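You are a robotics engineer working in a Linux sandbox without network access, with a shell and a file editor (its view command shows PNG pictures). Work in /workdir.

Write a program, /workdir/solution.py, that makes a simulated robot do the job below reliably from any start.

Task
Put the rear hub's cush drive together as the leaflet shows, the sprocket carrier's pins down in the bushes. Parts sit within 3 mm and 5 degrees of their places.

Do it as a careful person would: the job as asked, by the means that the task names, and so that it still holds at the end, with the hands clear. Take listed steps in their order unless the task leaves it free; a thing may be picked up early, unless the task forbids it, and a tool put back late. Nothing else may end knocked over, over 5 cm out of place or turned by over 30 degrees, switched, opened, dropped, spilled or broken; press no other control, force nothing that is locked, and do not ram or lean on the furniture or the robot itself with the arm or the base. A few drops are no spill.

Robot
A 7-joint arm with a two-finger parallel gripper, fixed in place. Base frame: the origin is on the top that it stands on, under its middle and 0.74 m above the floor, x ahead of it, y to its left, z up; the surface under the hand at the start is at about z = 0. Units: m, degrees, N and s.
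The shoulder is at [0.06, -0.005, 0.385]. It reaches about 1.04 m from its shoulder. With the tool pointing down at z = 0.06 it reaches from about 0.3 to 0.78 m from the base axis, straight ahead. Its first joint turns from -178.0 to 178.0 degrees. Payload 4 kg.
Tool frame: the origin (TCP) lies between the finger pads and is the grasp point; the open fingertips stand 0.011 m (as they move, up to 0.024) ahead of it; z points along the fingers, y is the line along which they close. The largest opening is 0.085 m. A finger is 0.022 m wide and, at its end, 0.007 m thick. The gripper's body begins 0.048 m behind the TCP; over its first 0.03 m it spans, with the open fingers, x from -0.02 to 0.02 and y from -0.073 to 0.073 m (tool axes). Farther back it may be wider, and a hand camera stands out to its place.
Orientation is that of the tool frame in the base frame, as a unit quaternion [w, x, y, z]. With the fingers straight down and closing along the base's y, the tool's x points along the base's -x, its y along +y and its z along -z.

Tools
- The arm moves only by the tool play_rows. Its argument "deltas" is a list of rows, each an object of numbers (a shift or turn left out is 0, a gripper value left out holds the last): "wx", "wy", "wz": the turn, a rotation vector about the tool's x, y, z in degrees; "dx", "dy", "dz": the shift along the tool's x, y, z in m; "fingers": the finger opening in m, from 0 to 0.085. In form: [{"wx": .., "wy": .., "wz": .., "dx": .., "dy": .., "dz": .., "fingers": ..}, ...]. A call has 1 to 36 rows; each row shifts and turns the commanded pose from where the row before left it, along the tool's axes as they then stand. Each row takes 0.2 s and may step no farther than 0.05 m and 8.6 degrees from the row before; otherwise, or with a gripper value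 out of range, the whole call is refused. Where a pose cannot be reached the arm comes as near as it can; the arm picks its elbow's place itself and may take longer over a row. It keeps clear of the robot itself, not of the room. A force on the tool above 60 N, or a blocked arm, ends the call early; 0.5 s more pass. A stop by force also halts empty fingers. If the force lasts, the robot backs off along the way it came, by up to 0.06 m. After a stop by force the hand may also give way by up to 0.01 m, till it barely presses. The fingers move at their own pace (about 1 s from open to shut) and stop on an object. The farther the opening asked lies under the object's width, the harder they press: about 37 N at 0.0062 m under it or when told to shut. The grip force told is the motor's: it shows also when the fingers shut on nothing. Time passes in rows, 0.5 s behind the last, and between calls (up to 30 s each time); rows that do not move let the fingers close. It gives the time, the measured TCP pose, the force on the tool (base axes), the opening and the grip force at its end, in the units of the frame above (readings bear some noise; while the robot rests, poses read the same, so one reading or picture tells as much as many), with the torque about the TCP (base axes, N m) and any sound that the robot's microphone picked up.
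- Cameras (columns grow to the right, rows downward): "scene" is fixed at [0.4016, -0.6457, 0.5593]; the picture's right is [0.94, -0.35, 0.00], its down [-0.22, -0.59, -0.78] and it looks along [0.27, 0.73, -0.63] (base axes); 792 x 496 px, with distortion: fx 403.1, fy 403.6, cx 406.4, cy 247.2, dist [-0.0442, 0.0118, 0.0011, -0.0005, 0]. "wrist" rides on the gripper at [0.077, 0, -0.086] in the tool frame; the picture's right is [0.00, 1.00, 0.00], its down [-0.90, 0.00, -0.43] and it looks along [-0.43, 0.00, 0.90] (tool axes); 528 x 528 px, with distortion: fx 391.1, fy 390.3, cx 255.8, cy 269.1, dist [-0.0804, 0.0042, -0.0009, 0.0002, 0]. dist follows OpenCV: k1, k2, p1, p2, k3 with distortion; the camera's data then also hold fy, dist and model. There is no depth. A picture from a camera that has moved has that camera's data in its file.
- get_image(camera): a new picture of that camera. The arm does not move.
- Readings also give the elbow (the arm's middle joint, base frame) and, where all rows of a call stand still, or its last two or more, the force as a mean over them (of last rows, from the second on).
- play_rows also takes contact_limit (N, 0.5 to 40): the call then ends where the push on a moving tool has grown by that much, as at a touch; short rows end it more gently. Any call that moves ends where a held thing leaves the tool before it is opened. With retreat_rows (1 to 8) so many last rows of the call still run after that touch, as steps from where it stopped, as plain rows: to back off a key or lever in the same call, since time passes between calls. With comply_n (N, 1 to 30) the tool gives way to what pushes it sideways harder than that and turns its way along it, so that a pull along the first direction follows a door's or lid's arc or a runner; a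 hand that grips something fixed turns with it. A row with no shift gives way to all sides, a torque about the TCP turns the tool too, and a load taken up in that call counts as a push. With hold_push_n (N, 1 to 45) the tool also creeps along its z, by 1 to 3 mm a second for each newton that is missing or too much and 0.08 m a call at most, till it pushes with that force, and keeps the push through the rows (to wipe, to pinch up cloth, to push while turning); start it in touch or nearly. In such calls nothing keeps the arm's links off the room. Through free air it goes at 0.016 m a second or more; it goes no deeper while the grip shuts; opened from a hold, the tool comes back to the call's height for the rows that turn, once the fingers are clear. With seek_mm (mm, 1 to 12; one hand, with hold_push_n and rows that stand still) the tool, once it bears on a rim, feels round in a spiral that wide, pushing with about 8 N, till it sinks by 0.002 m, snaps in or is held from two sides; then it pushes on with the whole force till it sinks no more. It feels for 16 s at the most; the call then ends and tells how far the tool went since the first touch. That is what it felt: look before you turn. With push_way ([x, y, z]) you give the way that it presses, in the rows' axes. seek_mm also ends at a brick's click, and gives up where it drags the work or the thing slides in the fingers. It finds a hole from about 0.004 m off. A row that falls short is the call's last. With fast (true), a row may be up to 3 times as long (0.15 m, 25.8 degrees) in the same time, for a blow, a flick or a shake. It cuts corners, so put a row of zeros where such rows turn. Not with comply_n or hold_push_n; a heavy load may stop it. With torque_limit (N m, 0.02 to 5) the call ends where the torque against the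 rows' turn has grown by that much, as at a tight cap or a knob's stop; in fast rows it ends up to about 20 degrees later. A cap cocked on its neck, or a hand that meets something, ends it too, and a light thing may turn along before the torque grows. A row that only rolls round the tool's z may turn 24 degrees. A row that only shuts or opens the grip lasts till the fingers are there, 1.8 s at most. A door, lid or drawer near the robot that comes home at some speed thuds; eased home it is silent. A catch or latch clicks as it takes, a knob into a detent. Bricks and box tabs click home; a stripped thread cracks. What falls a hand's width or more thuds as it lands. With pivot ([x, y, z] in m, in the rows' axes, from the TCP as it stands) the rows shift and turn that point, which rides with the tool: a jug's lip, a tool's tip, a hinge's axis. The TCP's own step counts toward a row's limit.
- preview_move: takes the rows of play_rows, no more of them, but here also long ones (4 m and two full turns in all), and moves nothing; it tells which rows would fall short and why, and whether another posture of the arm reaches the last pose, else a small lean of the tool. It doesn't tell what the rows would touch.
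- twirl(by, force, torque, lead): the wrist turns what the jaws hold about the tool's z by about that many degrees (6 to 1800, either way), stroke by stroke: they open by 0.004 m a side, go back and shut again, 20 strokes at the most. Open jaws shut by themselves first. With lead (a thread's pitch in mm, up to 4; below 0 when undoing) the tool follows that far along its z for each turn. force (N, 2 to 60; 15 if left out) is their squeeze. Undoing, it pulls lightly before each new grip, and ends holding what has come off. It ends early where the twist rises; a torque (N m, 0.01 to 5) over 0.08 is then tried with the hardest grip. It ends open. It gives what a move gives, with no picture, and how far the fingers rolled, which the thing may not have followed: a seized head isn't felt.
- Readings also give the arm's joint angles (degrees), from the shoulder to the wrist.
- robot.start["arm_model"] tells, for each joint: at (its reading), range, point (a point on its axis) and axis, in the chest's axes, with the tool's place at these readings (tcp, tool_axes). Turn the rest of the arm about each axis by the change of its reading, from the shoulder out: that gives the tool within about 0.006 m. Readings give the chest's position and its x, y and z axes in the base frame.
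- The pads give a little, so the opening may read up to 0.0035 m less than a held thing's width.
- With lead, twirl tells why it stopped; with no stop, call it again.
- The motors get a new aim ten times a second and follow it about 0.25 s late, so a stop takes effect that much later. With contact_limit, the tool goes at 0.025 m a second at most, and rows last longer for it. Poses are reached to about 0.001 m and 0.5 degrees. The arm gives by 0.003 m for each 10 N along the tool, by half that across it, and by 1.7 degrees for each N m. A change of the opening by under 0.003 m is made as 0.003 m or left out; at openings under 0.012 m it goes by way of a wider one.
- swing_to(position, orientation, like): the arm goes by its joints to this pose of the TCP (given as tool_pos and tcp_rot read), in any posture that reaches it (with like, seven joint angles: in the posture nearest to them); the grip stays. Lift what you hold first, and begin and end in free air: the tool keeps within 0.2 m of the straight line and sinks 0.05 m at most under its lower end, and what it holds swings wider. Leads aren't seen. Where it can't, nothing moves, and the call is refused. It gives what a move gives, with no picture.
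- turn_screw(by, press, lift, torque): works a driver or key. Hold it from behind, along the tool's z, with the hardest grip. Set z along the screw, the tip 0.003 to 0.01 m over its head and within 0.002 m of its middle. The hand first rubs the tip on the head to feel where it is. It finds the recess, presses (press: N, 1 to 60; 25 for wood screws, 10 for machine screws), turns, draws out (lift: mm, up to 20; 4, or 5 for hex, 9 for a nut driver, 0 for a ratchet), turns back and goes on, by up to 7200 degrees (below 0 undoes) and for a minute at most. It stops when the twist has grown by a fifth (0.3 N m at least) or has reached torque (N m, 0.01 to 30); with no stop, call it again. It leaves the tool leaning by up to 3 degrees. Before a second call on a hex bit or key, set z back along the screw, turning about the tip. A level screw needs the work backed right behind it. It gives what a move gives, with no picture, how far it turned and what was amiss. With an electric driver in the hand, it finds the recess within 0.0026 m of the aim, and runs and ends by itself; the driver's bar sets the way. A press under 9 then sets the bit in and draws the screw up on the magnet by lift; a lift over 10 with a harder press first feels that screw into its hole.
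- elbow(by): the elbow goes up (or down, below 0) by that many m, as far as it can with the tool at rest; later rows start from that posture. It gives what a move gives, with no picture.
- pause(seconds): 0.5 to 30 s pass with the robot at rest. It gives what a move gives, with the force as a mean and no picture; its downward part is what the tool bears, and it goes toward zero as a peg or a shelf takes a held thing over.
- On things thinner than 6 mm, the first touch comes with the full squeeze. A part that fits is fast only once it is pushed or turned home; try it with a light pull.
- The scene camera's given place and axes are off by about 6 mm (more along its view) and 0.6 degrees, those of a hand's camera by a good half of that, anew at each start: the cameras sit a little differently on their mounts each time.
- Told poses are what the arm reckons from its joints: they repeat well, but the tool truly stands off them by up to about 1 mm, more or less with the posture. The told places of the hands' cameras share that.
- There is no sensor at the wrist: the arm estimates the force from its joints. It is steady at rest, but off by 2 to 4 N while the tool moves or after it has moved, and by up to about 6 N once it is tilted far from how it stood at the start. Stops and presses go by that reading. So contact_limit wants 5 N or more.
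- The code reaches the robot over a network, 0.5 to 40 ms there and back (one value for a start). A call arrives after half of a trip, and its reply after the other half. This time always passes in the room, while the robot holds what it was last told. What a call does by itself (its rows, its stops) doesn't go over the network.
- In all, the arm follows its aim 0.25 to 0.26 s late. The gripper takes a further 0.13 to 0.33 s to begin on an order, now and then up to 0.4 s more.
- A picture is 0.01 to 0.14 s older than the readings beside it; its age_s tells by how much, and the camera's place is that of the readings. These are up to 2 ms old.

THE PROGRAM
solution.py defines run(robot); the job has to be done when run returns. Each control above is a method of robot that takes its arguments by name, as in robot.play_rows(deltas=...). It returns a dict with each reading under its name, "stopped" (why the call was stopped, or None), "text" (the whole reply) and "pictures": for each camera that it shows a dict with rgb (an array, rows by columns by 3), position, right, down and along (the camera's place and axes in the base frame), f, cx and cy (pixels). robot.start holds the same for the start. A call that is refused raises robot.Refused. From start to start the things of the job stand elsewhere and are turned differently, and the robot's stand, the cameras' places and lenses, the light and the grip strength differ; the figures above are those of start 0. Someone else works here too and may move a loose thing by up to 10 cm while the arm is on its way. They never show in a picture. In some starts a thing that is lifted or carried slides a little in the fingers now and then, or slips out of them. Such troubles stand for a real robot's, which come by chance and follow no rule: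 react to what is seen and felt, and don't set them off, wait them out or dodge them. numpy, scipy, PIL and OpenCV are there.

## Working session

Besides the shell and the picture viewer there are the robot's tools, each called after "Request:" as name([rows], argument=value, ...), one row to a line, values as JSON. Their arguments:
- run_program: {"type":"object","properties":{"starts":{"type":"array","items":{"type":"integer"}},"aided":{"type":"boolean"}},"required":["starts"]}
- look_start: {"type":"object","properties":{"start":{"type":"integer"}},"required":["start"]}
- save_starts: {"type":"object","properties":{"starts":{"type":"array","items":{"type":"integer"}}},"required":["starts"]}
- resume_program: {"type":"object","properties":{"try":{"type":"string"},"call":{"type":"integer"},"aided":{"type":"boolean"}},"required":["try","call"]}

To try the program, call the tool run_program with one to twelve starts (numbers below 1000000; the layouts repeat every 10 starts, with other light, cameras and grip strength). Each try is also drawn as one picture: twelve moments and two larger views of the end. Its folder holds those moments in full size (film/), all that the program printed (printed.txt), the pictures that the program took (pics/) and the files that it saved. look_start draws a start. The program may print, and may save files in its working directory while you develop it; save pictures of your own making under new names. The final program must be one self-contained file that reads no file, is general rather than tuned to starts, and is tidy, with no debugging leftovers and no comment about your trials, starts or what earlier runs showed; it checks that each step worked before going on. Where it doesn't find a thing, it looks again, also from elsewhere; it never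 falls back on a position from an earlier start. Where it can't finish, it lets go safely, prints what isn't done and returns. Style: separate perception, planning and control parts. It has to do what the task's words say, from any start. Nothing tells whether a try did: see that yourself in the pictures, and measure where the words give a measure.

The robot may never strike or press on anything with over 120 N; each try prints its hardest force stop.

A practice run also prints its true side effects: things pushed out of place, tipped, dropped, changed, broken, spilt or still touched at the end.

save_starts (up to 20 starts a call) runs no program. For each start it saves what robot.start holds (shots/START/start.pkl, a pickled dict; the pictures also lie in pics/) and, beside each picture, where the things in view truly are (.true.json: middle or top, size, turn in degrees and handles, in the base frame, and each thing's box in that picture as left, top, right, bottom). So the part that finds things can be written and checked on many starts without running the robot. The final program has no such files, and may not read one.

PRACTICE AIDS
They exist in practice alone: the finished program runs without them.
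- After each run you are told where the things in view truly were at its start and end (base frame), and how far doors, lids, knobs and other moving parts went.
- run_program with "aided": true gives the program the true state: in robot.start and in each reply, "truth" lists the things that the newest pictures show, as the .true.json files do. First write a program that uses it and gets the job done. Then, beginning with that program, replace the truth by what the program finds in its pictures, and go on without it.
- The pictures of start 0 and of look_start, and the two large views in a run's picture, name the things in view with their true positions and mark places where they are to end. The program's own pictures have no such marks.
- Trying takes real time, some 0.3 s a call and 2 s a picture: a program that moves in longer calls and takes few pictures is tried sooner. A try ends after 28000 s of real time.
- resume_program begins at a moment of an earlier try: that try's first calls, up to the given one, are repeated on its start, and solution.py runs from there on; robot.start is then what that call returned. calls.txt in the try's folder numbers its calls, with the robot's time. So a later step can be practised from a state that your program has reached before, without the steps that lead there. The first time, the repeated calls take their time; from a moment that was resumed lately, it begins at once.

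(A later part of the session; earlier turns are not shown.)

```bash
cd /workdir; ls; ls src dev runs; wc -l src/*.py; cat src/a_model.py
```

```text
build.sh
dev
pics
runs
shots
solution.py
src
start0
dev:
base.py
dbg.py
geom.py
layouts.json
load.py
meas.py
sheet.py
stub.py
tplan.py

runs:
002_start8
004_start2
005_start2
006_start12
007_start0
008_start2
009_start2
010_start2
011_start101
011_start103
011_start104
011_start107
011_start108
011_start109

src:
a_model.py
b_perception.py
c_planning.py
d_control.py
  249 src/a_model.py
  506 src/b_perception.py
  313 src/c_planning.py
  431 src/d_control.py
 1499 total
"""Assemble a rear hub's cush drive in the leaflet's order.

The brass tube goes into the hub's centre, five bushes into its pockets, the
sprocket carrier's pins into the bushes and the black spacer into the carrier.
Lengths are in metres and angles in degrees, in the robot's base frame.
"""
from contextlib import suppress
from dataclasses import dataclass, replace
from functools import lru_cache
from itertools import product

import cv2
import numpy as np
from scipy.optimize import least_squares
from scipy.spatial.transform import Rotation


# =============================================================================
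# The kit and the hand
# =============================================================================

@dataclass(frozen=True)
class Kind:
    """A kind of part. Its own frame has z along the axis, with 0 at mid-height."""
    name: str
    radius: float       # where it is gripped
    length: float
    bore: float         # radius
    grip_depth: float = 0.0


TUBE = Kind("brass distance tube", 0.013, 0.038, 0.0086, 0.015)
BUSH = Kind("cush bush", 0.015, 0.030, 0.0063, 0.014)
SPACER = Kind("black axle spacer", 0.0155, 0.036, 0.0088, 0.014)
CARRIER = Kind("sprocket carrier", 0.025, 0.050, 0.0158, 0.013)
HUB = Kind("rear wheel hub", 0.0717, 0.032, 0.0141)
SMALL_KINDS = (TUBE, BUSH, SPACER)

CHAMFER = 0.001
BOARD_SIZE = np.array([0.58, 0.29])
BOARD_TOP = 0.012
HUB_TOP = BOARD_TOP + HUB.length
HUB_FLANGE = 0.084          # radius
POCKET_CIRCLE = 0.0473      # radius; the carrier's pins share it
POCKET_DEPTH = 0.020
PIN_LENGTH = 0.018
SPACER_DEPTH = 0.024        # of its seat in the carrier's boss
SPROCKET_RADIUS = 0.079
SPROCKET_FACE = 0.008       # height in the carrier's frame
LEAFLET_WIDTH, LEAFLET_HEIGHT, LEAFLET_RUN, LEAFLET_DEPTH = 0.422, 0.265, 0.155, 0.2

STAND_PLATE = (np.array([-0.16, -0.135, 0.055]), np.array([0.135, 0.21, 0.1]))
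FULL_OPENING = 0.085
PAD_HALF_WIDTH = 0.011
UP = np.array([0.0, 0.0, 1.0])


def unit(v):
    return v / np.maximum(np.linalg.norm(v, axis=-1, keepdims=True), 1e-12)


def turn(axes, angles):
    return Rotation.from_euler(axes, angles, degrees=True).as_matrix()


def wrap(angle, period=360.0):
    return (angle + period / 2) % period - period / 2


def ramp(value, zero, one):
    return np.clip((value - zero) / (one - zero), 0.0, 1.0)


def spokes(count, phase=0.0):
    """Unit vectors spread evenly round the z axis."""
    a = np.radians(phase + np.arange(count) * 360.0 / count)
    return np.stack([np.cos(a), np.sin(a), np.zeros(count)], axis=1)


def frame_along(axis):
    """A frame whose z is this axis and whose y is level."""
    y = unit(np.cross(UP, axis)) if abs(axis[2]) < 0.99999 else np.array([0.0, 1.0, 0.0])
    return np.column_stack([np.cross(y, axis), y, axis])


@dataclass(eq=False)
class Body:
    """A part and its pose. On the hub and the carrier, x points at a pocket or a pin."""
    kind: Kind
    pos: np.ndarray
    rot: np.ndarray

    @property
    def axis(self):
        return self.rot[:, 2]

    @property
    def tilt(self):
        return np.degrees(np.arccos(min(abs(self.axis[2]), 1.0)))

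    @property
    def yaw(self):
        return np.degrees(np.arctan2(self.rot[1, 0], self.rot[0, 0]))

    @property
    def half_height(self):
        tilt = np.radians(self.tilt)
        return self.kind.radius * np.sin(tilt) + self.kind.length / 2 * np.cos(tilt)

    def to_world(self, points):
        return np.asarray(points) @ self.rot.T + self.pos

    def out_of(self, origin, axes):
        """This body, given in a frame, as seen from outside that frame."""
        return Body(self.kind, origin + axes @ self.pos, axes @ self.rot)

    def into(self, origin, axes):
        return Body(self.kind, (self.pos - origin) @ axes, axes.T @ self.rot)

    def drums(self):
        """Coaxial cylinders (radius, low end, high end) that enclose the body."""
        half = self.kind.length / 2
        if self.kind is CARRIER:
            return [(CARRIER.radius, 0.0, half), (SPROCKET_RADIUS, PIN_LENGTH - half, SPROCKET_FACE + 0.002),
                    (POCKET_CIRCLE + 0.008, -half, 0.0)]
        if self.kind is HUB:
            return [(HUB.radius, -half, half), (HUB_FLANGE, -half, 0.008 - half)]
        return [(self.kind.radius, -half, half)]

    def outline_points(self):
        return self.to_world(np.vstack([radius * spokes(int(12 + 250 * radius)) + z * UP
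                                        for radius, low, high in self.drums() for z in (low, high)]))

    def distance(self, points):
        offset = points - self.pos
        along = offset @ self.axis
        across = np.sqrt(np.maximum(np.einsum("...i,...i", offset, offset) - along ** 2, 0.0))
        return np.min([corner_distance(across - radius, np.abs(along - (low + high) / 2) - (high - low) / 2)
                       for radius, low, high in self.drums()], axis=0)


def corner_distance(*gaps):
    """Signed distance from a solid, given the signed gaps to its faces along square axes."""
    outside = np.sqrt(sum(np.maximum(gap, 0.0) ** 2 for gap in gaps))
    return outside + np.minimum(np.max(gaps, axis=0), 0.0)


@dataclass(eq=False)
class Footprint:
    """A place and a direction on the bench."""
    xy: np.ndarray
    yaw: float

    def local(self, points):
        return (points - np.append(self.xy, 0.0)) @ turn("z", self.yaw)

    def to_world(self, points):
        return np.asarray(points) @ turn("z", self.yaw).T + np.append(self.xy, 0.0)


class Board(Footprint):
    """The board under the hub: its middle, with x along its length."""

    def margin(self, points):
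        """How far inside the outline points lie, seen from above."""
        return -corner_distance(*np.moveaxis(np.abs(self.local(points)[..., :2]) - BOARD_SIZE / 2, -1, 0))

    def distance(self, points):
        return corner_distance(-self.margin(points), points[..., 2] - BOARD_TOP)


class Leaflet(Footprint):
    """The leaflet on its stand: the middle of its foot, with x the way that it leans."""

    def distance(self, points):
        x, y, z = np.moveaxis(self.local(points), -1, 0)
        face = (z * LEAFLET_RUN - x * LEAFLET_HEIGHT) / np.hypot(LEAFLET_RUN, LEAFLET_HEIGHT)
        return np.max([face, np.abs(y) - LEAFLET_WIDTH / 2, z - LEAFLET_HEIGHT], axis=0)


@dataclass(eq=False)
class Seat:
    """Where a part is to end, and the height at which it begins to go in."""
    target: Body
    mouth: float

    def holds(self, part, within=0.004):
        target = self.target
        return (part.kind is target.kind and np.linalg.norm(part.pos - target.pos) < within and part.tilt < 8
                and (part.kind is not CARRIER or abs(wrap(part.yaw - target.yaw, 72)) < 5))


def seats_of(hub):
    """The seats, in the leaflet's order."""
    def seat(kind, xy, foot, mouth):
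        return Seat(Body(kind, np.append(xy, foot + kind.length / 2), turn("z", hub.yaw)), mouth)

    floor = HUB_TOP - POCKET_DEPTH
    bush_top = floor + BUSH.length
    boss_top = bush_top - PIN_LENGTH + CARRIER.length
    return [seat(TUBE, hub.pos[:2], floor, HUB_TOP),
            *[seat(BUSH, p[:2], floor, HUB_TOP) for p in hub.to_world(POCKET_CIRCLE * spokes(5))],
            seat(CARRIER, hub.pos[:2], bush_top - PIN_LENGTH, bush_top),
            seat(SPACER, hub.pos[:2], boss_top - SPACER_DEPTH, boss_top)]


class Scene:
    """What is known to stand on the bench."""

    def __init__(self):
        self.hub = self.board = self.leaflet = None
        self.loose = []
        self.filled = set()     # indices into the seats

    @property
    def seats(self):
        return seats_of(self.hub)

    def fitted(self):
        return [seat.target for index, seat in enumerate(self.seats) if index in self.filled] if self.hub else []

    def bodies(self, without=None):
        return [body for body in [self.hub, *self.fitted(), *self.loose] if body is not None and body is not without]

    def solids(self, without=None):
        return [thing for thing in (self.board, self.leaflet) if thing] + self.bodies(without)


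def fingertip_reach(opening):
    """How far the fingertips stand ahead of the TCP."""
    return float(np.interp(opening, [0.03, 0.05, 0.07, FULL_OPENING], [0.0238, 0.0211, 0.0162, 0.011]))


def finger_boxes(opening):
    """Boxes (x range, y range, z range) round both fingers, from the tips back, in the tool frame."""
    inner, tip = opening / 2, fingertip_reach(opening)
    finger = [((-PAD_HALF_WIDTH, PAD_HALF_WIDTH), (inner, inner + 0.008), (tip - 0.02, tip)),
              ((-PAD_HALF_WIDTH, PAD_HALF_WIDTH), (inner, inner + 0.014), (tip - 0.04, tip - 0.02)),
              ((-0.014, 0.014), (inner, inner + 0.028), (tip - 0.062, tip - 0.04)),
              ((-0.02, 0.02), (0.0, 0.066 + 0.2 * inner), (-0.1, tip - 0.062))]
    return [(x, (side * y[0], side * y[1]), z) for x, y, z in finger for side in (1, -1)]


HAND_BOXES = [((-0.038, 0.038), (-0.038, 0.038), (-0.14, -0.07)),       # gripper body
              ((-0.058, -0.03), (-0.02, 0.02), (-0.14, -0.095)),        # its connector
              ((0.04, 0.1), (-0.014, 0.014), (-0.114, -0.08)),          # hand camera
              ((0.03, 0.08), (-0.048, 0.048), (-0.18, -0.14)),          # vision module
              ((-0.045, 0.045), (-0.045, 0.045), (-0.35, -0.14))]       # wrist
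CAMERA_IN_TOOL = np.array([0.077, 0.0, -0.086])
```

```bash
cd /workdir; cat src/b_perception.py
```

```text
# =============================================================================
# Perception
#
# Things are found by colour, then measured by fitting the edges of their
# models to the pictures of the hand camera.
# =============================================================================

# A picture's channels are the logarithms of brightness, red over green and green over blue.
# An edge's contrast tells how they change on crossing it outward.
BRIGHTER, REDDER, YELLOWER, ANY = np.array([[1.0, 0, 0], [0, 1.0, 0], [0, 0, 1.0], [0, 0, 0]])


class Picture:
    """A picture of the hand camera. The mount is a shared correction of the camera's told place."""

    def __init__(self, data, mount, hand):
        self.mount, self.hand = mount, hand
        left, _, right = np.linalg.svd(np.array([data["right"], data["down"], data["along"]], float).T)
        self.told = np.array(data["position"], float), left @ right
        self.focal = np.array([data["f"], data.get("fy", data["f"])], float)
        self.centre = np.array([data["cx"], data["cy"]], float)
        self.distortion = np.array(data.get("dist", np.zeros(5)), float)
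        rgb = cv2.GaussianBlur(data["rgb"].astype(np.float32), (0, 0), 0.7)
        red, green, blue = np.moveaxis(np.log(rgb + 16), -1, 0)
        self.channels = np.dstack([np.log(rgb.mean(axis=2) + 16), red - green, green - blue])
        self.size = np.array(rgb.shape[1::-1])
        self.fingers = np.zeros(rgb.shape[:2], np.uint8)
        for box in finger_boxes(hand[2]):
            corners = self.project(hand[0] + np.array(list(product(*box))) @ hand[1].T)
            cv2.fillConvexPoly(self.fingers, cv2.convexHull(np.round(corners).astype(np.int32)), 1)
        self.fingers = cv2.dilate(self.fingers, np.ones((5, 5), np.uint8))

    @property
    def position(self):
        return self.told[0] + self.told[1] @ self.mount[:3]

    @property
    def axes(self):
        return self.told[1] @ Rotation.from_rotvec(self.mount[3:]).as_matrix()

    def project(self, points):
        seen = (points - self.position) @ self.axes
        x, y = np.moveaxis(np.clip(seen[..., :2] / np.maximum(seen[..., 2:], 1e-3), -1.3, 1.3), -1, 0)
        k1, k2, p1, p2, k3 = self.distortion
        r2 = x * x + y * y
        gain = 1 + r2 * (k1 + r2 * (k2 + r2 * k3))
        return self.centre + self.focal * np.stack([x * gain + 2 * p1 * x * y + p2 * (r2 + 2 * x * x),
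                                                    y * gain + 2 * p2 * x * y + p1 * (r2 + 2 * y * y)], axis=-1)

    def onto(self, pixel, height):
        """The point at a height that a pixel shows."""
        flat = cv2.undistortPoints(np.reshape((pixel - self.centre) / self.focal, (1, 1, 2)), np.eye(3), self.distortion)
        ray = self.axes @ np.append(flat, 1.0)
        return self.position + ray * (height - self.position[2]) / min(ray[2], -1e-3)

    def scale(self, point):
        """Pixels to the metre at a point."""
        return self.focal[0] / max((point - self.position) @ self.axes[:, 2], 0.02)

    def shows(self, pixels):
        """Which pixels lie within the picture and off the fingers."""
        x, y = np.moveaxis(np.clip(np.round(pixels), 0, self.size - 1).astype(int), -1, 0)
        return (np.minimum(pixels, self.size - 1 - pixels).min(axis=-1) > 3) & (self.fingers[y, x] == 0)

    def sees(self, points, blockers):
        """Which points are in plain view."""
        rays = points + np.geomspace(0.003, 0.1, 14)[:, None, None] * unit(self.position - points)
        seen = self.shows(self.project(points))
        for blocker in blockers:
            seen &= blocker.distance(rays).min(axis=0) > -0.0005
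        return seen

    def in_the_way(self, things, body):
        """Those of the things that might hide some of a body."""
        size = np.linalg.norm(body.outline_points() - body.pos, axis=1).max()
        line = np.linspace(body.pos, self.position, 30)
        return [thing for thing in things if thing is not None and thing is not body and thing.distance(line).min() < size]

    def sample(self, pixels, image=None):
        image = self.channels if image is None else image
        grid = pixels.astype(np.float32).reshape(-1, pixels.shape[-2], 2)
        values = [cv2.remap(image, part, None, cv2.INTER_LINEAR, borderMode=cv2.BORDER_REPLICATE)
                  for part in np.array_split(grid, len(grid) // 30000 + 1)]
        return np.concatenate(values).reshape(pixels.shape[:-1] + image.shape[2:])


# --- edge models --------------------------------------------------------------

def circle(radius, height, contrast, centre=(0.0, 0.0), count=32, far_rise=0.0):
    """Edge points round a circle in a body's frame.

    A row holds the point, the tangent, the outward direction, the contrast, and how
    much higher the edge shows where it is on the side away from the eye.
    """
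    out = spokes(count)
    return np.hstack([[*centre[:2], height] + radius * out, np.cross(UP, out), out, np.tile([*contrast, far_rise], (count, 1))])


def bolt_head(angle):
    """Edge points on the six flats of a bolt on the sprocket."""
    flats = circle(0.005, SPROCKET_FACE, YELLOWER, count=6, far_rise=0.005)
    edges = np.repeat(flats, 3, axis=0)
    edges[:, :3] += np.tile([-0.0017, 0.0, 0.0017], 6)[:, None] * edges[:, 3:6]
    edges[:, :9] = (edges[:, :9].reshape(-1, 3) @ turn("z", angle + 30).T).reshape(-1, 9)
    edges[:, :3] += 0.054 * spokes(1, angle)
    return edges


@lru_cache(maxsize=None)
def face_edges(kind):
    """The edges on a part's top face."""
    top = kind.length / 2
    if kind is HUB:
        edges = [circle(0.0227, top, -REDDER), circle(0.0174, top, REDDER),
                 circle(0.0668, top, BRIGHTER, count=60), circle(HUB.radius, top, -BRIGHTER, count=60)]
        for pocket in POCKET_CIRCLE * spokes(5):
            edges += [circle(0.0165, top, BRIGHTER, pocket, 24), circle(0.0202, top, -BRIGHTER, pocket, 24)]
    elif kind is CARRIER:
        edges = [circle(kind.bore, top, BRIGHTER, far_rise=-0.0005), circle(0.0498, SPROCKET_FACE, YELLOWER, count=60, far_rise=-0.004)]
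        edges += [circle(0.0034, SPROCKET_FACE, YELLOWER + BRIGHTER / 2, hole, 8) for hole in 0.0654 * spokes(15)]
        edges += [bolt_head(angle) for angle in range(36, 360, 72)]
    elif kind is BUSH:
        edges = [circle(0.0134, top, BRIGHTER, count=36), circle(0.008, top, -BRIGHTER, count=20),
                 circle(kind.bore, top, BRIGHTER, count=12)]
    else:
        edges = [circle(kind.bore, top, ANY, count=20)]
    return np.vstack(edges)


def cylinder_edges(kind, eye):
    """The edges of a small part for an eye at or above its mid-height, in its own frame."""
    contrast = {TUBE: -YELLOWER, BUSH: ANY, SPACER: BRIGHTER}[kind]
    half, away = kind.length / 2 - CHAMFER, max(np.hypot(*eye[:2]), 1e-6)
    face_on = (eye[2] - half) / np.hypot(away, eye[2] - half)
    edges = [face_edges(kind)] if face_on > 0.3 else []
    for end in (1, -1):
        rim = circle(kind.radius, end * half, contrast)
        side_seen = rim[:, 6:9] @ eye > kind.radius
        rim[side_seen, 6:9] = end * UP
        rim[~side_seen, 6:9] += UP
        if end < 0 or kind is not BUSH or face_on <= 0.3:
            edges.append(rim[side_seen != (end * eye[2] > half)])
    if away > kind.radius:
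        for side in (1, -1):
            out = spokes(1, np.degrees(np.arctan2(eye[1], eye[0]) + side * np.arccos(kind.radius / away)))[0]
            count = int(11 * np.sqrt(1 - face_on ** 2))
            edges += [np.r_[kind.radius * out + z * UP, UP, out, contrast, 0.0] for z in np.linspace(-half, half, count + 2)[1:-1]]
    return np.vstack(edges)


def facing(body, eye):
    """A small part's frame with z towards the end that is nearer to an eye."""
    return body.rot if (eye - body.pos) @ body.axis >= 0 else body.rot * [1, -1, -1]


def edges_of(body, eye):
    """The edges that a body shows to an eye, in the base frame."""
    if body.kind in SMALL_KINDS:
        rot = facing(body, eye)
        edges = cylinder_edges(body.kind, (eye - body.pos) @ rot)
    else:
        rot, edges = body.rot, face_edges(body.kind).copy()
        edges[:, 2] += edges[:, 12] * (np.sum(((eye - body.pos) @ rot - edges[:, :3]) * edges[:, 6:9], axis=1) < 0)
    return np.hstack([body.pos + edges[:, :3] @ rot.T, edges[:, 3:6] @ rot.T, edges[:, 6:9] @ rot.T, edges[:, 9:12]])


def skin_of(body, eye):
    """Points on a small part's visible side and on its visible face."""
    kind, rot = body.kind, facing(body, eye)
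    eye = (eye - body.pos) @ rot
    out = spokes(5 * 12, np.degrees(np.arctan2(eye[1], eye[0])))[[-8, -4, 0, 4, 8]]
    side = np.vstack([kind.radius * out + z * kind.length * UP for z in (-0.25, 0.0, 0.25)])
    face = (kind.radius + kind.bore) / 2 * spokes(12) + kind.length / 2 * UP
    face_on = unit(eye - kind.length / 2 * UP)[2]
    return body.pos + side[:15 * (face_on < 0.96)] @ rot.T, body.pos + face[:12 * (face_on > 0.3)] @ rot.T


def trace(picture, edges):
    """Where edges fall in a picture, and their outward normals there."""
    pixels, along, outward = (picture.project(edges[:, :3] + 1e-4 * step) for step in (0, edges[:, 3:6], edges[:, 6:9]))
    normals = unit((along - pixels)[:, ::-1] * [1, -1])
    return pixels, normals * np.where(np.sum((outward - pixels) * normals, axis=1) < 0, -1, 1)[:, None]


def clarity_of(strength):
    """How sure an edge of some strength is, from 0 to 1."""
    return np.maximum(strength - 0.03, 0) / (np.abs(strength) + 0.1)


def nearby_edges(picture, pixels, normals, contrast, reach):
    """For each edge point, how far along its normal the picture shows that edge, and how clearly."""
    def size(change):
        return np.where(contrast.any(axis=1), np.sum(change * contrast, axis=-1), np.linalg.norm(change, axis=-1))

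    offsets = np.arange(-np.ceil(2 * reach) - 3, np.ceil(2 * reach) + 4) / 2
    left, right = (picture.sample(pixels + offsets[:, None, None] * normals + normals[:, ::-1] * side) for side in ([1, -1], [-1, 1]))
    profile, offsets = (left + right) / 2, offsets[3:-3, None]
    strength = size(profile[4:] - profile[:-4])
    before, here, after = strength[:-2], strength[1:-1], strength[2:]
    clarity = np.where((here >= before) & (here > after), clarity_of(here - 1.5 * np.abs(size(left - right)[3:-3])), 0)
    places = offsets + np.clip(0.25 * (before - after) / np.minimum(before - 2 * here + after, -1e-6), -0.5, 0.5)
    best = np.argmax(clarity * (1 - 0.4 * (offsets / reach) ** 2), axis=0), np.arange(len(pixels))
    return places[best], clarity[best]


def leeway(shift, lift, tip, spin):
    """A prior from the expected errors: level and vertical shift, and turn about level and vertical axes."""
    return np.diag(1 / np.array([shift, shift, lift, *np.radians([tip, tip, spin])]) ** 2)


def fit(body, picture, blockers, reach, prior, round_only=False):
    """The body moved onto its edges, which are sought within a reach that shrinks from the given one.

    The prior weighs shifts along, and turns about, the base axes.
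    """
    drift, blockers = np.zeros(6), picture.in_the_way(blockers, body)
    for reach in np.geomspace(max(reach * picture.scale(body.pos), 2.5), 1.5, 5):
        edges = edges_of(body, picture.position)
        if round_only:
            edges = edges[np.abs(np.sum((edges[:, :3] - body.pos) * edges[:, 3:6], axis=1)) < 1e-6]
        points, (pixels, normals) = edges[:, :3], trace(picture, edges)
        misses, clarity = nearby_edges(picture, pixels, normals, edges[:, 9:], reach)
        clarity *= picture.sees(points, blockers) / max(reach / 2, 1.0) ** 2
        slopes = np.sum((picture.project(points + 1e-5 * np.eye(3)[:, None]) - pixels) * normals, axis=-1).T * 1e5
        jacobian, step = np.hstack([slopes, np.cross(points - body.pos, slopes)]), np.zeros(6)
        for spread in (reach, reach / 2, reach / 3):
            weights = clarity / (1 + ((misses - jacobian @ step) / spread) ** 2)
            step = np.linalg.solve((jacobian.T * weights) @ jacobian + prior, jacobian.T @ (weights * misses) - prior @ drift)
        body = Body(body.kind, body.pos + step[:3], Rotation.from_rotvec(step[3:]).as_matrix() @ body.rot)
        drift += step
    return body


def support(body, picture, blockers):
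    """A body's edges, which of them are in view, and how well the picture bears out each, from 0 to 1."""
    edges = edges_of(body, picture.position)
    misses, clarity = nearby_edges(picture, *trace(picture, edges), edges[:, 9:], 2.0)
    seen = picture.sees(edges[:, :3], picture.in_the_way(blockers, body))
    return edges, seen, seen * clarity * np.exp(-0.5 * (misses / (0.6 + 0.0002 * picture.scale(body.pos))) ** 2)


def agreement(body, picture, blockers=()):
    """The mean support of a body's edges. It takes half of them in view for a full mark."""
    _, seen, marks = support(body, picture, blockers)
    return marks.sum() / max(seen.sum(), len(seen) / 2)


def fit_spun(body, picture, blockers, reach, prior):
    """Fit a hub or a carrier whose turn about its axis is not known yet."""
    body = fit(body, picture, blockers, reach, prior, round_only=True)
    spun = [Body(body.kind, body.pos, body.rot @ turn("z", spin)) for spin in range(0, 72, 2)]
    return fit(max(spun, key=lambda option: agreement(option, picture)), picture, blockers, 0.002, prior)


# --- the bench ----------------------------------------------------------------

def rings_in(picture, likeness, height, inner, outer):
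    """The middles of level rings of some colour at a height, best first."""
    cell = inner / 8
    steps = np.arange(-0.5, 0.5, cell)
    points = np.stack([*np.meshgrid(steps, steps), np.zeros((len(steps),) * 2)], axis=-1) + picture.onto(picture.centre, height)
    pixels = picture.project(points)
    view = (picture.shows(pixels) * picture.sample(pixels, likeness.astype(np.float32))).astype(np.float32)
    radius = cell * np.hypot(*np.meshgrid(*[np.arange(-int(1.5 * outer / cell), int(1.5 * outer / cell) + 1)] * 2))
    ring = (radius > inner) & (radius < outer)
    rest = (radius < 0.85 * inner) | ((radius > 1.15 * outer) & (radius < 1.5 * outer))
    response = cv2.filter2D(view, -1, (ring / ring.sum() - rest / rest.sum()).astype(np.float32))
    peaks = (response == cv2.dilate(response, np.ones(ring.shape, np.uint8))) & (response > 0.25)
    return points[peaks][np.argsort(-response[peaks])][:4]


def find_hub(picture):
    """The hub, found by the red seal round its centre, or None."""
    _, red, yellow = np.moveaxis(picture.channels, -1, 0)
    for centre in rings_in(picture, ramp(red - np.maximum(yellow, 0), 0.1, 0.4), HUB_TOP, 0.0174, 0.0227):
        guess = Body(HUB, centre - HUB.length / 2 * UP, np.eye(3))
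        hub = fit_spun(guess, picture, [], 0.004, leeway(0.005, 0.005, 0.01, 5))
        if agreement(hub, picture) > 0.27:
            return hub
    return None


def calibrate(pictures, hub):
    """Correct the pictures' shared camera mount so that they agree on the hub. Gives that hub, or None."""
    mount, marks = pictures[0].mount, HUB.length / 2 * UP + 0.05 * spokes(5)
    sightings = []
    for picture in pictures:
        seen = find_hub(picture)
        if seen and np.linalg.norm(seen.pos - hub.pos) < 0.04:
            seen.rot = turn("z", hub.yaw + wrap(seen.yaw - hub.yaw, 72))
            sightings.append((picture, picture.project(seen.to_world(marks))))
    if len(sightings) < 4:
        return None

    def hub_at(x, y, yaw):
        return Body(HUB, np.array([x, y, HUB_TOP - HUB.length / 2]), turn("z", yaw))

    def misses(values):
        mount[:] = values[3:]
        points = hub_at(*values[:3]).to_world(marks)
        return np.concatenate([(picture.project(points) - pixels).ravel() for picture, pixels in sightings]
                              + [mount / np.repeat([0.004, 0.008], 3)])

    best = least_squares(misses, [*hub.pos[:2], hub.yaw, *mount], x_scale="jac").x
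    return hub_at(*best[:3]) if np.abs(misses(best)).max() < 4 else None


def best_place(pictures, likeness, corners, places, band):
    """Among places [x, y, yaw], that of a flat sheet whose rim is more alike inside than outside; and by how much."""
    corners = np.array(corners, float)
    rim, inward = [], []
    for a, b, c in zip(corners, np.roll(corners, -1, axis=0), np.roll(corners, -2, axis=0)):
        rim += list(np.linspace(a, b, int(np.linalg.norm(b - a) / 0.035) + 2)[1:-1])
        inward += [unit(c - b)] * (len(rim) - len(inward))
    pairs = np.array(rim) + band * np.array([1, -1])[:, None, None] * np.array(inward)
    images = [likeness(*np.moveaxis(picture.channels, -1, 0)).astype(np.float32) for picture in pictures]
    scores = []
    for some in np.array_split(places, len(places) // 4000 + 1):
        points = np.einsum("nij,smj->snmi", turn("z", some[:, 2]), pairs) + (some * [1, 1, 0])[:, None]
        gain = count = 0
        for picture, image in zip(pictures, images):
            pixels = picture.project(points)
            seen, (inside, outside) = picture.shows(pixels).all(axis=0), picture.sample(pixels, image)
            gain, count = gain + np.sum(seen * (inside - outside), axis=1), count + seen.sum(axis=1)
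        scores.append(gain / (count + 0.2 * len(rim)))
    scores = np.concatenate(scores)
    return places[np.argmax(scores)], scores.max()


def settle_place(pictures, likeness, corners, places):
    """The best of some coarsely spaced places, refined; None if the sheet does not show."""
    place, score = best_place(pictures, likeness, corners, places, 0.009)
    for step in (0.003, 0.001):
        around = np.array(list(product(range(-4, 5), repeat=3))) * [step, step, 150 * step]
        place, score = best_place(pictures, likeness, corners, place + around, 1.5 * step + 0.001)
    return place if score > 0.25 else None


def places_round(centre, yaws, ahead, aside):
    return np.array([[*(centre[:2] + rot[:2, :2] @ offset), yaw]
                     for yaw, rot in zip(yaws, turn("z", yaws)) for offset in product(ahead, aside)])


def find_board(pictures, hub):
    """The board, by the colour that it has round the hub, or None."""
    colour = np.median([picture.sample(picture.project(hub.pos * [1, 1, 0] + BOARD_TOP * UP + 0.105 * spokes(40))[None])[0]
                        for picture in pictures], axis=(0, 1))

    def likeness(bright, red, yellow):
        return ramp(np.hypot(red - colour[1], yellow - colour[2]), 0.25, 0.08) * ramp(bright - colour[0], -1.1, -0.7)

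    corners = [[x * BOARD_SIZE[0] / 2, y * BOARD_SIZE[1] / 2, BOARD_TOP] for x, y in ((1, 1), (-1, 1), (-1, -1), (1, -1))]
    offsets = np.arange(-0.06, 0.061, 0.01)
    place = settle_place(pictures, likeness, corners, places_round(hub.pos, np.arange(0.0, 180, 2.5), offsets, offsets))
    return None if place is None else Board(place[:2], place[2])


def find_leaflet(pictures, board):
    """The leaflet that faces one of the board's sides, by its white margin, or None."""
    def likeness(bright, red, yellow):
        return ramp(bright - np.median(bright), -0.15, 0.3) * ramp(np.hypot(red, yellow), 0.25, 0.12)

    half = LEAFLET_WIDTH / 2
    corners = [[0, -half, 0], [0, half, 0], [LEAFLET_RUN, half, LEAFLET_HEIGHT], [LEAFLET_RUN, -half, LEAFLET_HEIGHT]]
    places = [places_round(board.xy, board.yaw + 90 * side + np.arange(-8.0, 8.1, 2), BOARD_SIZE[side % 2] / 2
                           + np.arange(0.01, 0.15, 0.008), np.arange(-0.15, 0.151, 0.012)) for side in range(4)]
    place = settle_place(pictures, likeness, corners, np.vstack(places))
    return None if place is None else Leaflet(place[:2], place[2])


# --- the loose parts ------------------------------------------------------------

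def colour_match(part, picture, blockers):
    """How well a small part's colours show where it is supposed to be, from 0 to 1."""
    def colour(points):
        pixels = picture.project(points[picture.sees(points, picture.in_the_way(blockers, part))])
        return np.median(picture.sample(pixels), axis=0) if len(pixels) > 2 else None

    side, face = map(colour, skin_of(part, picture.position))
    ring = picture.project(part.pos) + 0.035 * picture.scale(part.pos) * spokes(24)[:, :2]
    shown = [seen for seen in (side, face) if seen is not None]
    if not shown or not picture.shows(ring).any():
        return 0.0
    around = np.median(picture.sample(ring[picture.shows(ring)])[:, 0])
    brass = np.mean([min(ramp(yellow - red, 0.08, 0.18), ramp(yellow, 0.22, 0.36)) for _, red, yellow in shown])
    if part.kind is TUBE:
        return brass
    if part.kind is SPACER:
        return (1 - brass) * np.prod([ramp(around - seen[0], 0.4, 0.75) for seen in shown])
    if face is None:
        return ramp(around - side[0], 0.9, 0.6) * ramp(side[2], 0.24, 0.14)
    return (1 - brass) * ramp(around - face[0], 0.35, 0.7) * (1.0 if side is None else ramp(side[0] - face[0], 0.0, 0.25))


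def edge_maps(patch):
    """How clearly a patch shows an edge, for 3 sorts of contrast and 16 outward directions."""
    dx, dy = (cv2.Sobel(patch, cv2.CV_32F, *order, scale=0.25) for order in ((1, 0), (0, 1)))
    change = np.array([c * dx + s * dy for c, s, _ in spokes(16).astype(np.float32)])
    strength = np.stack([change[..., 0], np.linalg.norm(change, axis=-1), change[..., 2]])
    clarity = clarity_of(strength - 0.8 * np.abs(np.roll(strength, 4, axis=1)))
    return np.array([[cv2.dilate(one, cv2.getStructuringElement(cv2.MORPH_CROSS, (3, 3))) for one in sort] for sort in clarity])


def rough_matches(picture, spot, attitudes):
    """Slide the outlines of the small parts round a spot. Yields each kind's best as (part, pixel)."""
    half, slide = 40, 16
    middle, zoom = picture.project(spot), 650 / picture.scale(spot)
    grid = middle + np.stack(np.meshgrid(*[np.arange(-half - 0.25, half + 0.5, 0.5)] * 2), axis=-1) / zoom
    patch = cv2.resize(picture.sample(grid), None, fx=0.5, fy=0.5, interpolation=cv2.INTER_AREA)
    maps = edge_maps(patch) * picture.shows(grid[::2, ::2])
    if np.sum(maps[1, :, 12:-12, 12:-12].max(axis=0) > 0.45) < 100:
        return
    windows = np.lib.stride_tricks.sliding_window_view(maps, (2 * slide + 1,) * 2, axis=(2, 3))
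    kinds = SMALL_KINDS if np.sum(patch[..., 2] - patch[..., 1] > 0.18) > 40 else (BUSH, SPACER)
    for kind in kinds:
        matches = []
        for rot in attitudes:
            part = Body(kind, spot, rot)
            edges = edges_of(part, picture.position)
            pixels, normals = trace(picture, edges)
            x, y = np.clip(np.round((pixels - middle) * zoom).astype(int) + half - slide, 0, 2 * (half - slide)).T
            contrast = edges[:, 9:]
            sort = np.where(contrast.any(axis=1), np.abs(contrast).argmax(axis=1), 1)
            direction = np.round(np.arctan2(*normals.T[::-1]) * 8 / np.pi).astype(int) + 8 * (contrast.sum(axis=1) < 0)
            _, score, _, best = cv2.minMaxLoc(windows[sort, direction % 16, y, x].mean(axis=0))
            matches.append((score, part, middle + (np.array(best) - slide) / zoom))
        lying = max(matches[1:], key=lambda match: match[0])
        yield from (DBG(match) for match in (matches[0], lying) if match[0] > ROUGH)


def resting_prior(part):
    """The leeway of a part that rests on the board or the bench, else that of one in any pose."""
    foot = part.pos[2] - part.half_height
    if min(abs(foot), abs(foot - BOARD_TOP)) < 0.002 and abs(wrap(part.tilt, 90)) < 1:
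        return leeway(0.005, 0.0003, 0.01, 10)
    return leeway(0.005, 0.005, 8, 8)


def placements(part, pixel, picture, scene):
    """A part that shows at a pixel, as it could rest on the board or on the bench beside it."""
    for floor in (BOARD_TOP, 0.0):
        pos = picture.onto(pixel, floor + part.half_height)
        borne = scene.board.margin(pos) > -0.004 if floor else scene.board.margin(pos) < -0.006
        if borne and all(thing.distance(pos) > 0.006 for thing in (scene.hub, scene.leaflet) if thing):
            yield replace(part, pos=pos)


def find_small_parts(picture, scene, on_top):
    """Candidates for the small parts on the board and the bench, or on top of the hub and the carrier."""
    large = [body for body in scene.bodies() if body.kind not in SMALL_KINDS]
    steps = [np.arange(-side / 2 - 0.26, side / 2 + 0.27, 0.04) for side in BOARD_SIZE]
    spots = scene.board.to_world(list(product(*steps, [0.022])))
    inside = np.min([np.linalg.norm(spots[:, :2] - body.pos[:2], axis=1) for body in large], axis=0)
    spots = spots[inside < 0.1] + 0.035 * UP if on_top else spots[inside > 0.07]
    spots = spots[(np.linalg.norm(spots - picture.position, axis=1) < 0.6) & picture.sees(spots, [scene.leaflet] * bool(scene.leaflet))]
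    attitudes = [np.eye(3)] + [frame_along(axis) for axis in spokes(24)[:12]]
    if on_top:
        attitudes += [frame_along(unit(axis + rise * UP)) for axis in spokes(12) for rise in (0.6, 1.7)]
    for spot in spots:
        for part, pixel in rough_matches(picture, spot, attitudes):
            if on_top:
                yield from (fit(replace(part, pos=picture.onto(pixel, height)), picture, [], 0.003, leeway(0.01, 0.01, 15, 15))
                            for height in (0.042, 0.06, 0.08))
            else:
                yield from (fit(guess, picture, large, 0.003, resting_prior(guess))
                            for guess in placements(part, pixel, picture, scene))


def find_carrier(picture, scene):
    """Candidates for the carrier, found by its yellow sprocket."""
    _, red, yellow = np.moveaxis(picture.channels, -1, 0)
    leaning = [np.eye(3)] + [Rotation.from_rotvec(15 * axis, degrees=True).as_matrix() for axis in spokes(6)]
    for centre in rings_in(picture, ramp(yellow - red, 0.12, 0.25), 0.05, 0.05, 0.075):
        if scene.board.margin(centre) < -0.2 or not picture.sees(centre[None], [scene.leaflet] * bool(scene.leaflet))[0]:
            continue
        for rot, height in product(leaning, (0.044, 0.07)):
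            guess = Body(CARRIER, picture.onto(picture.project(centre), height) - SPROCKET_FACE * rot[:, 2], rot)
            carrier = fit_spun(guess, picture, [], 0.008, leeway(0.01, 0.01, 5, 5))
            yield carrier
            if agreement(carrier, picture) > 0.42:
                return


def overlap(part, other, picture):
    """The share of the smaller of two parts' outlines that the other covers in a picture."""
    hulls = [cv2.convexHull(picture.project(body.outline_points()).astype(np.float32)) for body in (part, other)]
    return cv2.intersectConvexConvex(*hulls)[0] / max(min(map(cv2.contourArea, hulls)), 1.0)


def belief(part, picture, blockers):
    """How sure a picture is of a part that was not expected there: by its whole outline and its colours."""
    if part.kind is CARRIER:
        return agreement(part, picture)
    edges, seen, marks = support(part, picture, blockers)
    sure = marks.sum() / max(seen.sum(), 1) * ramp(seen.mean(), 0.65, 0.85) * colour_match(part, picture, blockers)
    side, face = skin_of(part, picture.position)
    if sure and not len(face):
        along, across = edges[:, 6:9] @ part.axis, edges[:, 6:9] @ np.cross(part.axis, picture.position - part.pos)
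        borders = [along > 0.5, along < -0.5, (abs(along) < 0.5) & (across > 0), (abs(along) < 0.5) & (across < 0)]
        streaks = np.abs(np.diff(picture.sample(picture.project(side))[:, 0].reshape(3, -1), axis=0)).mean()
        sure *= ramp(min(marks[border].sum() / max(border.sum(), 1) for border in borders), 0.08, 0.22) * ramp(streaks, 0.25, 0.12)
    return sure

ROUGH=0.33
def DBG(m):
    global LASTSCORE; LASTSCORE=m[0]; return m[1:]
```

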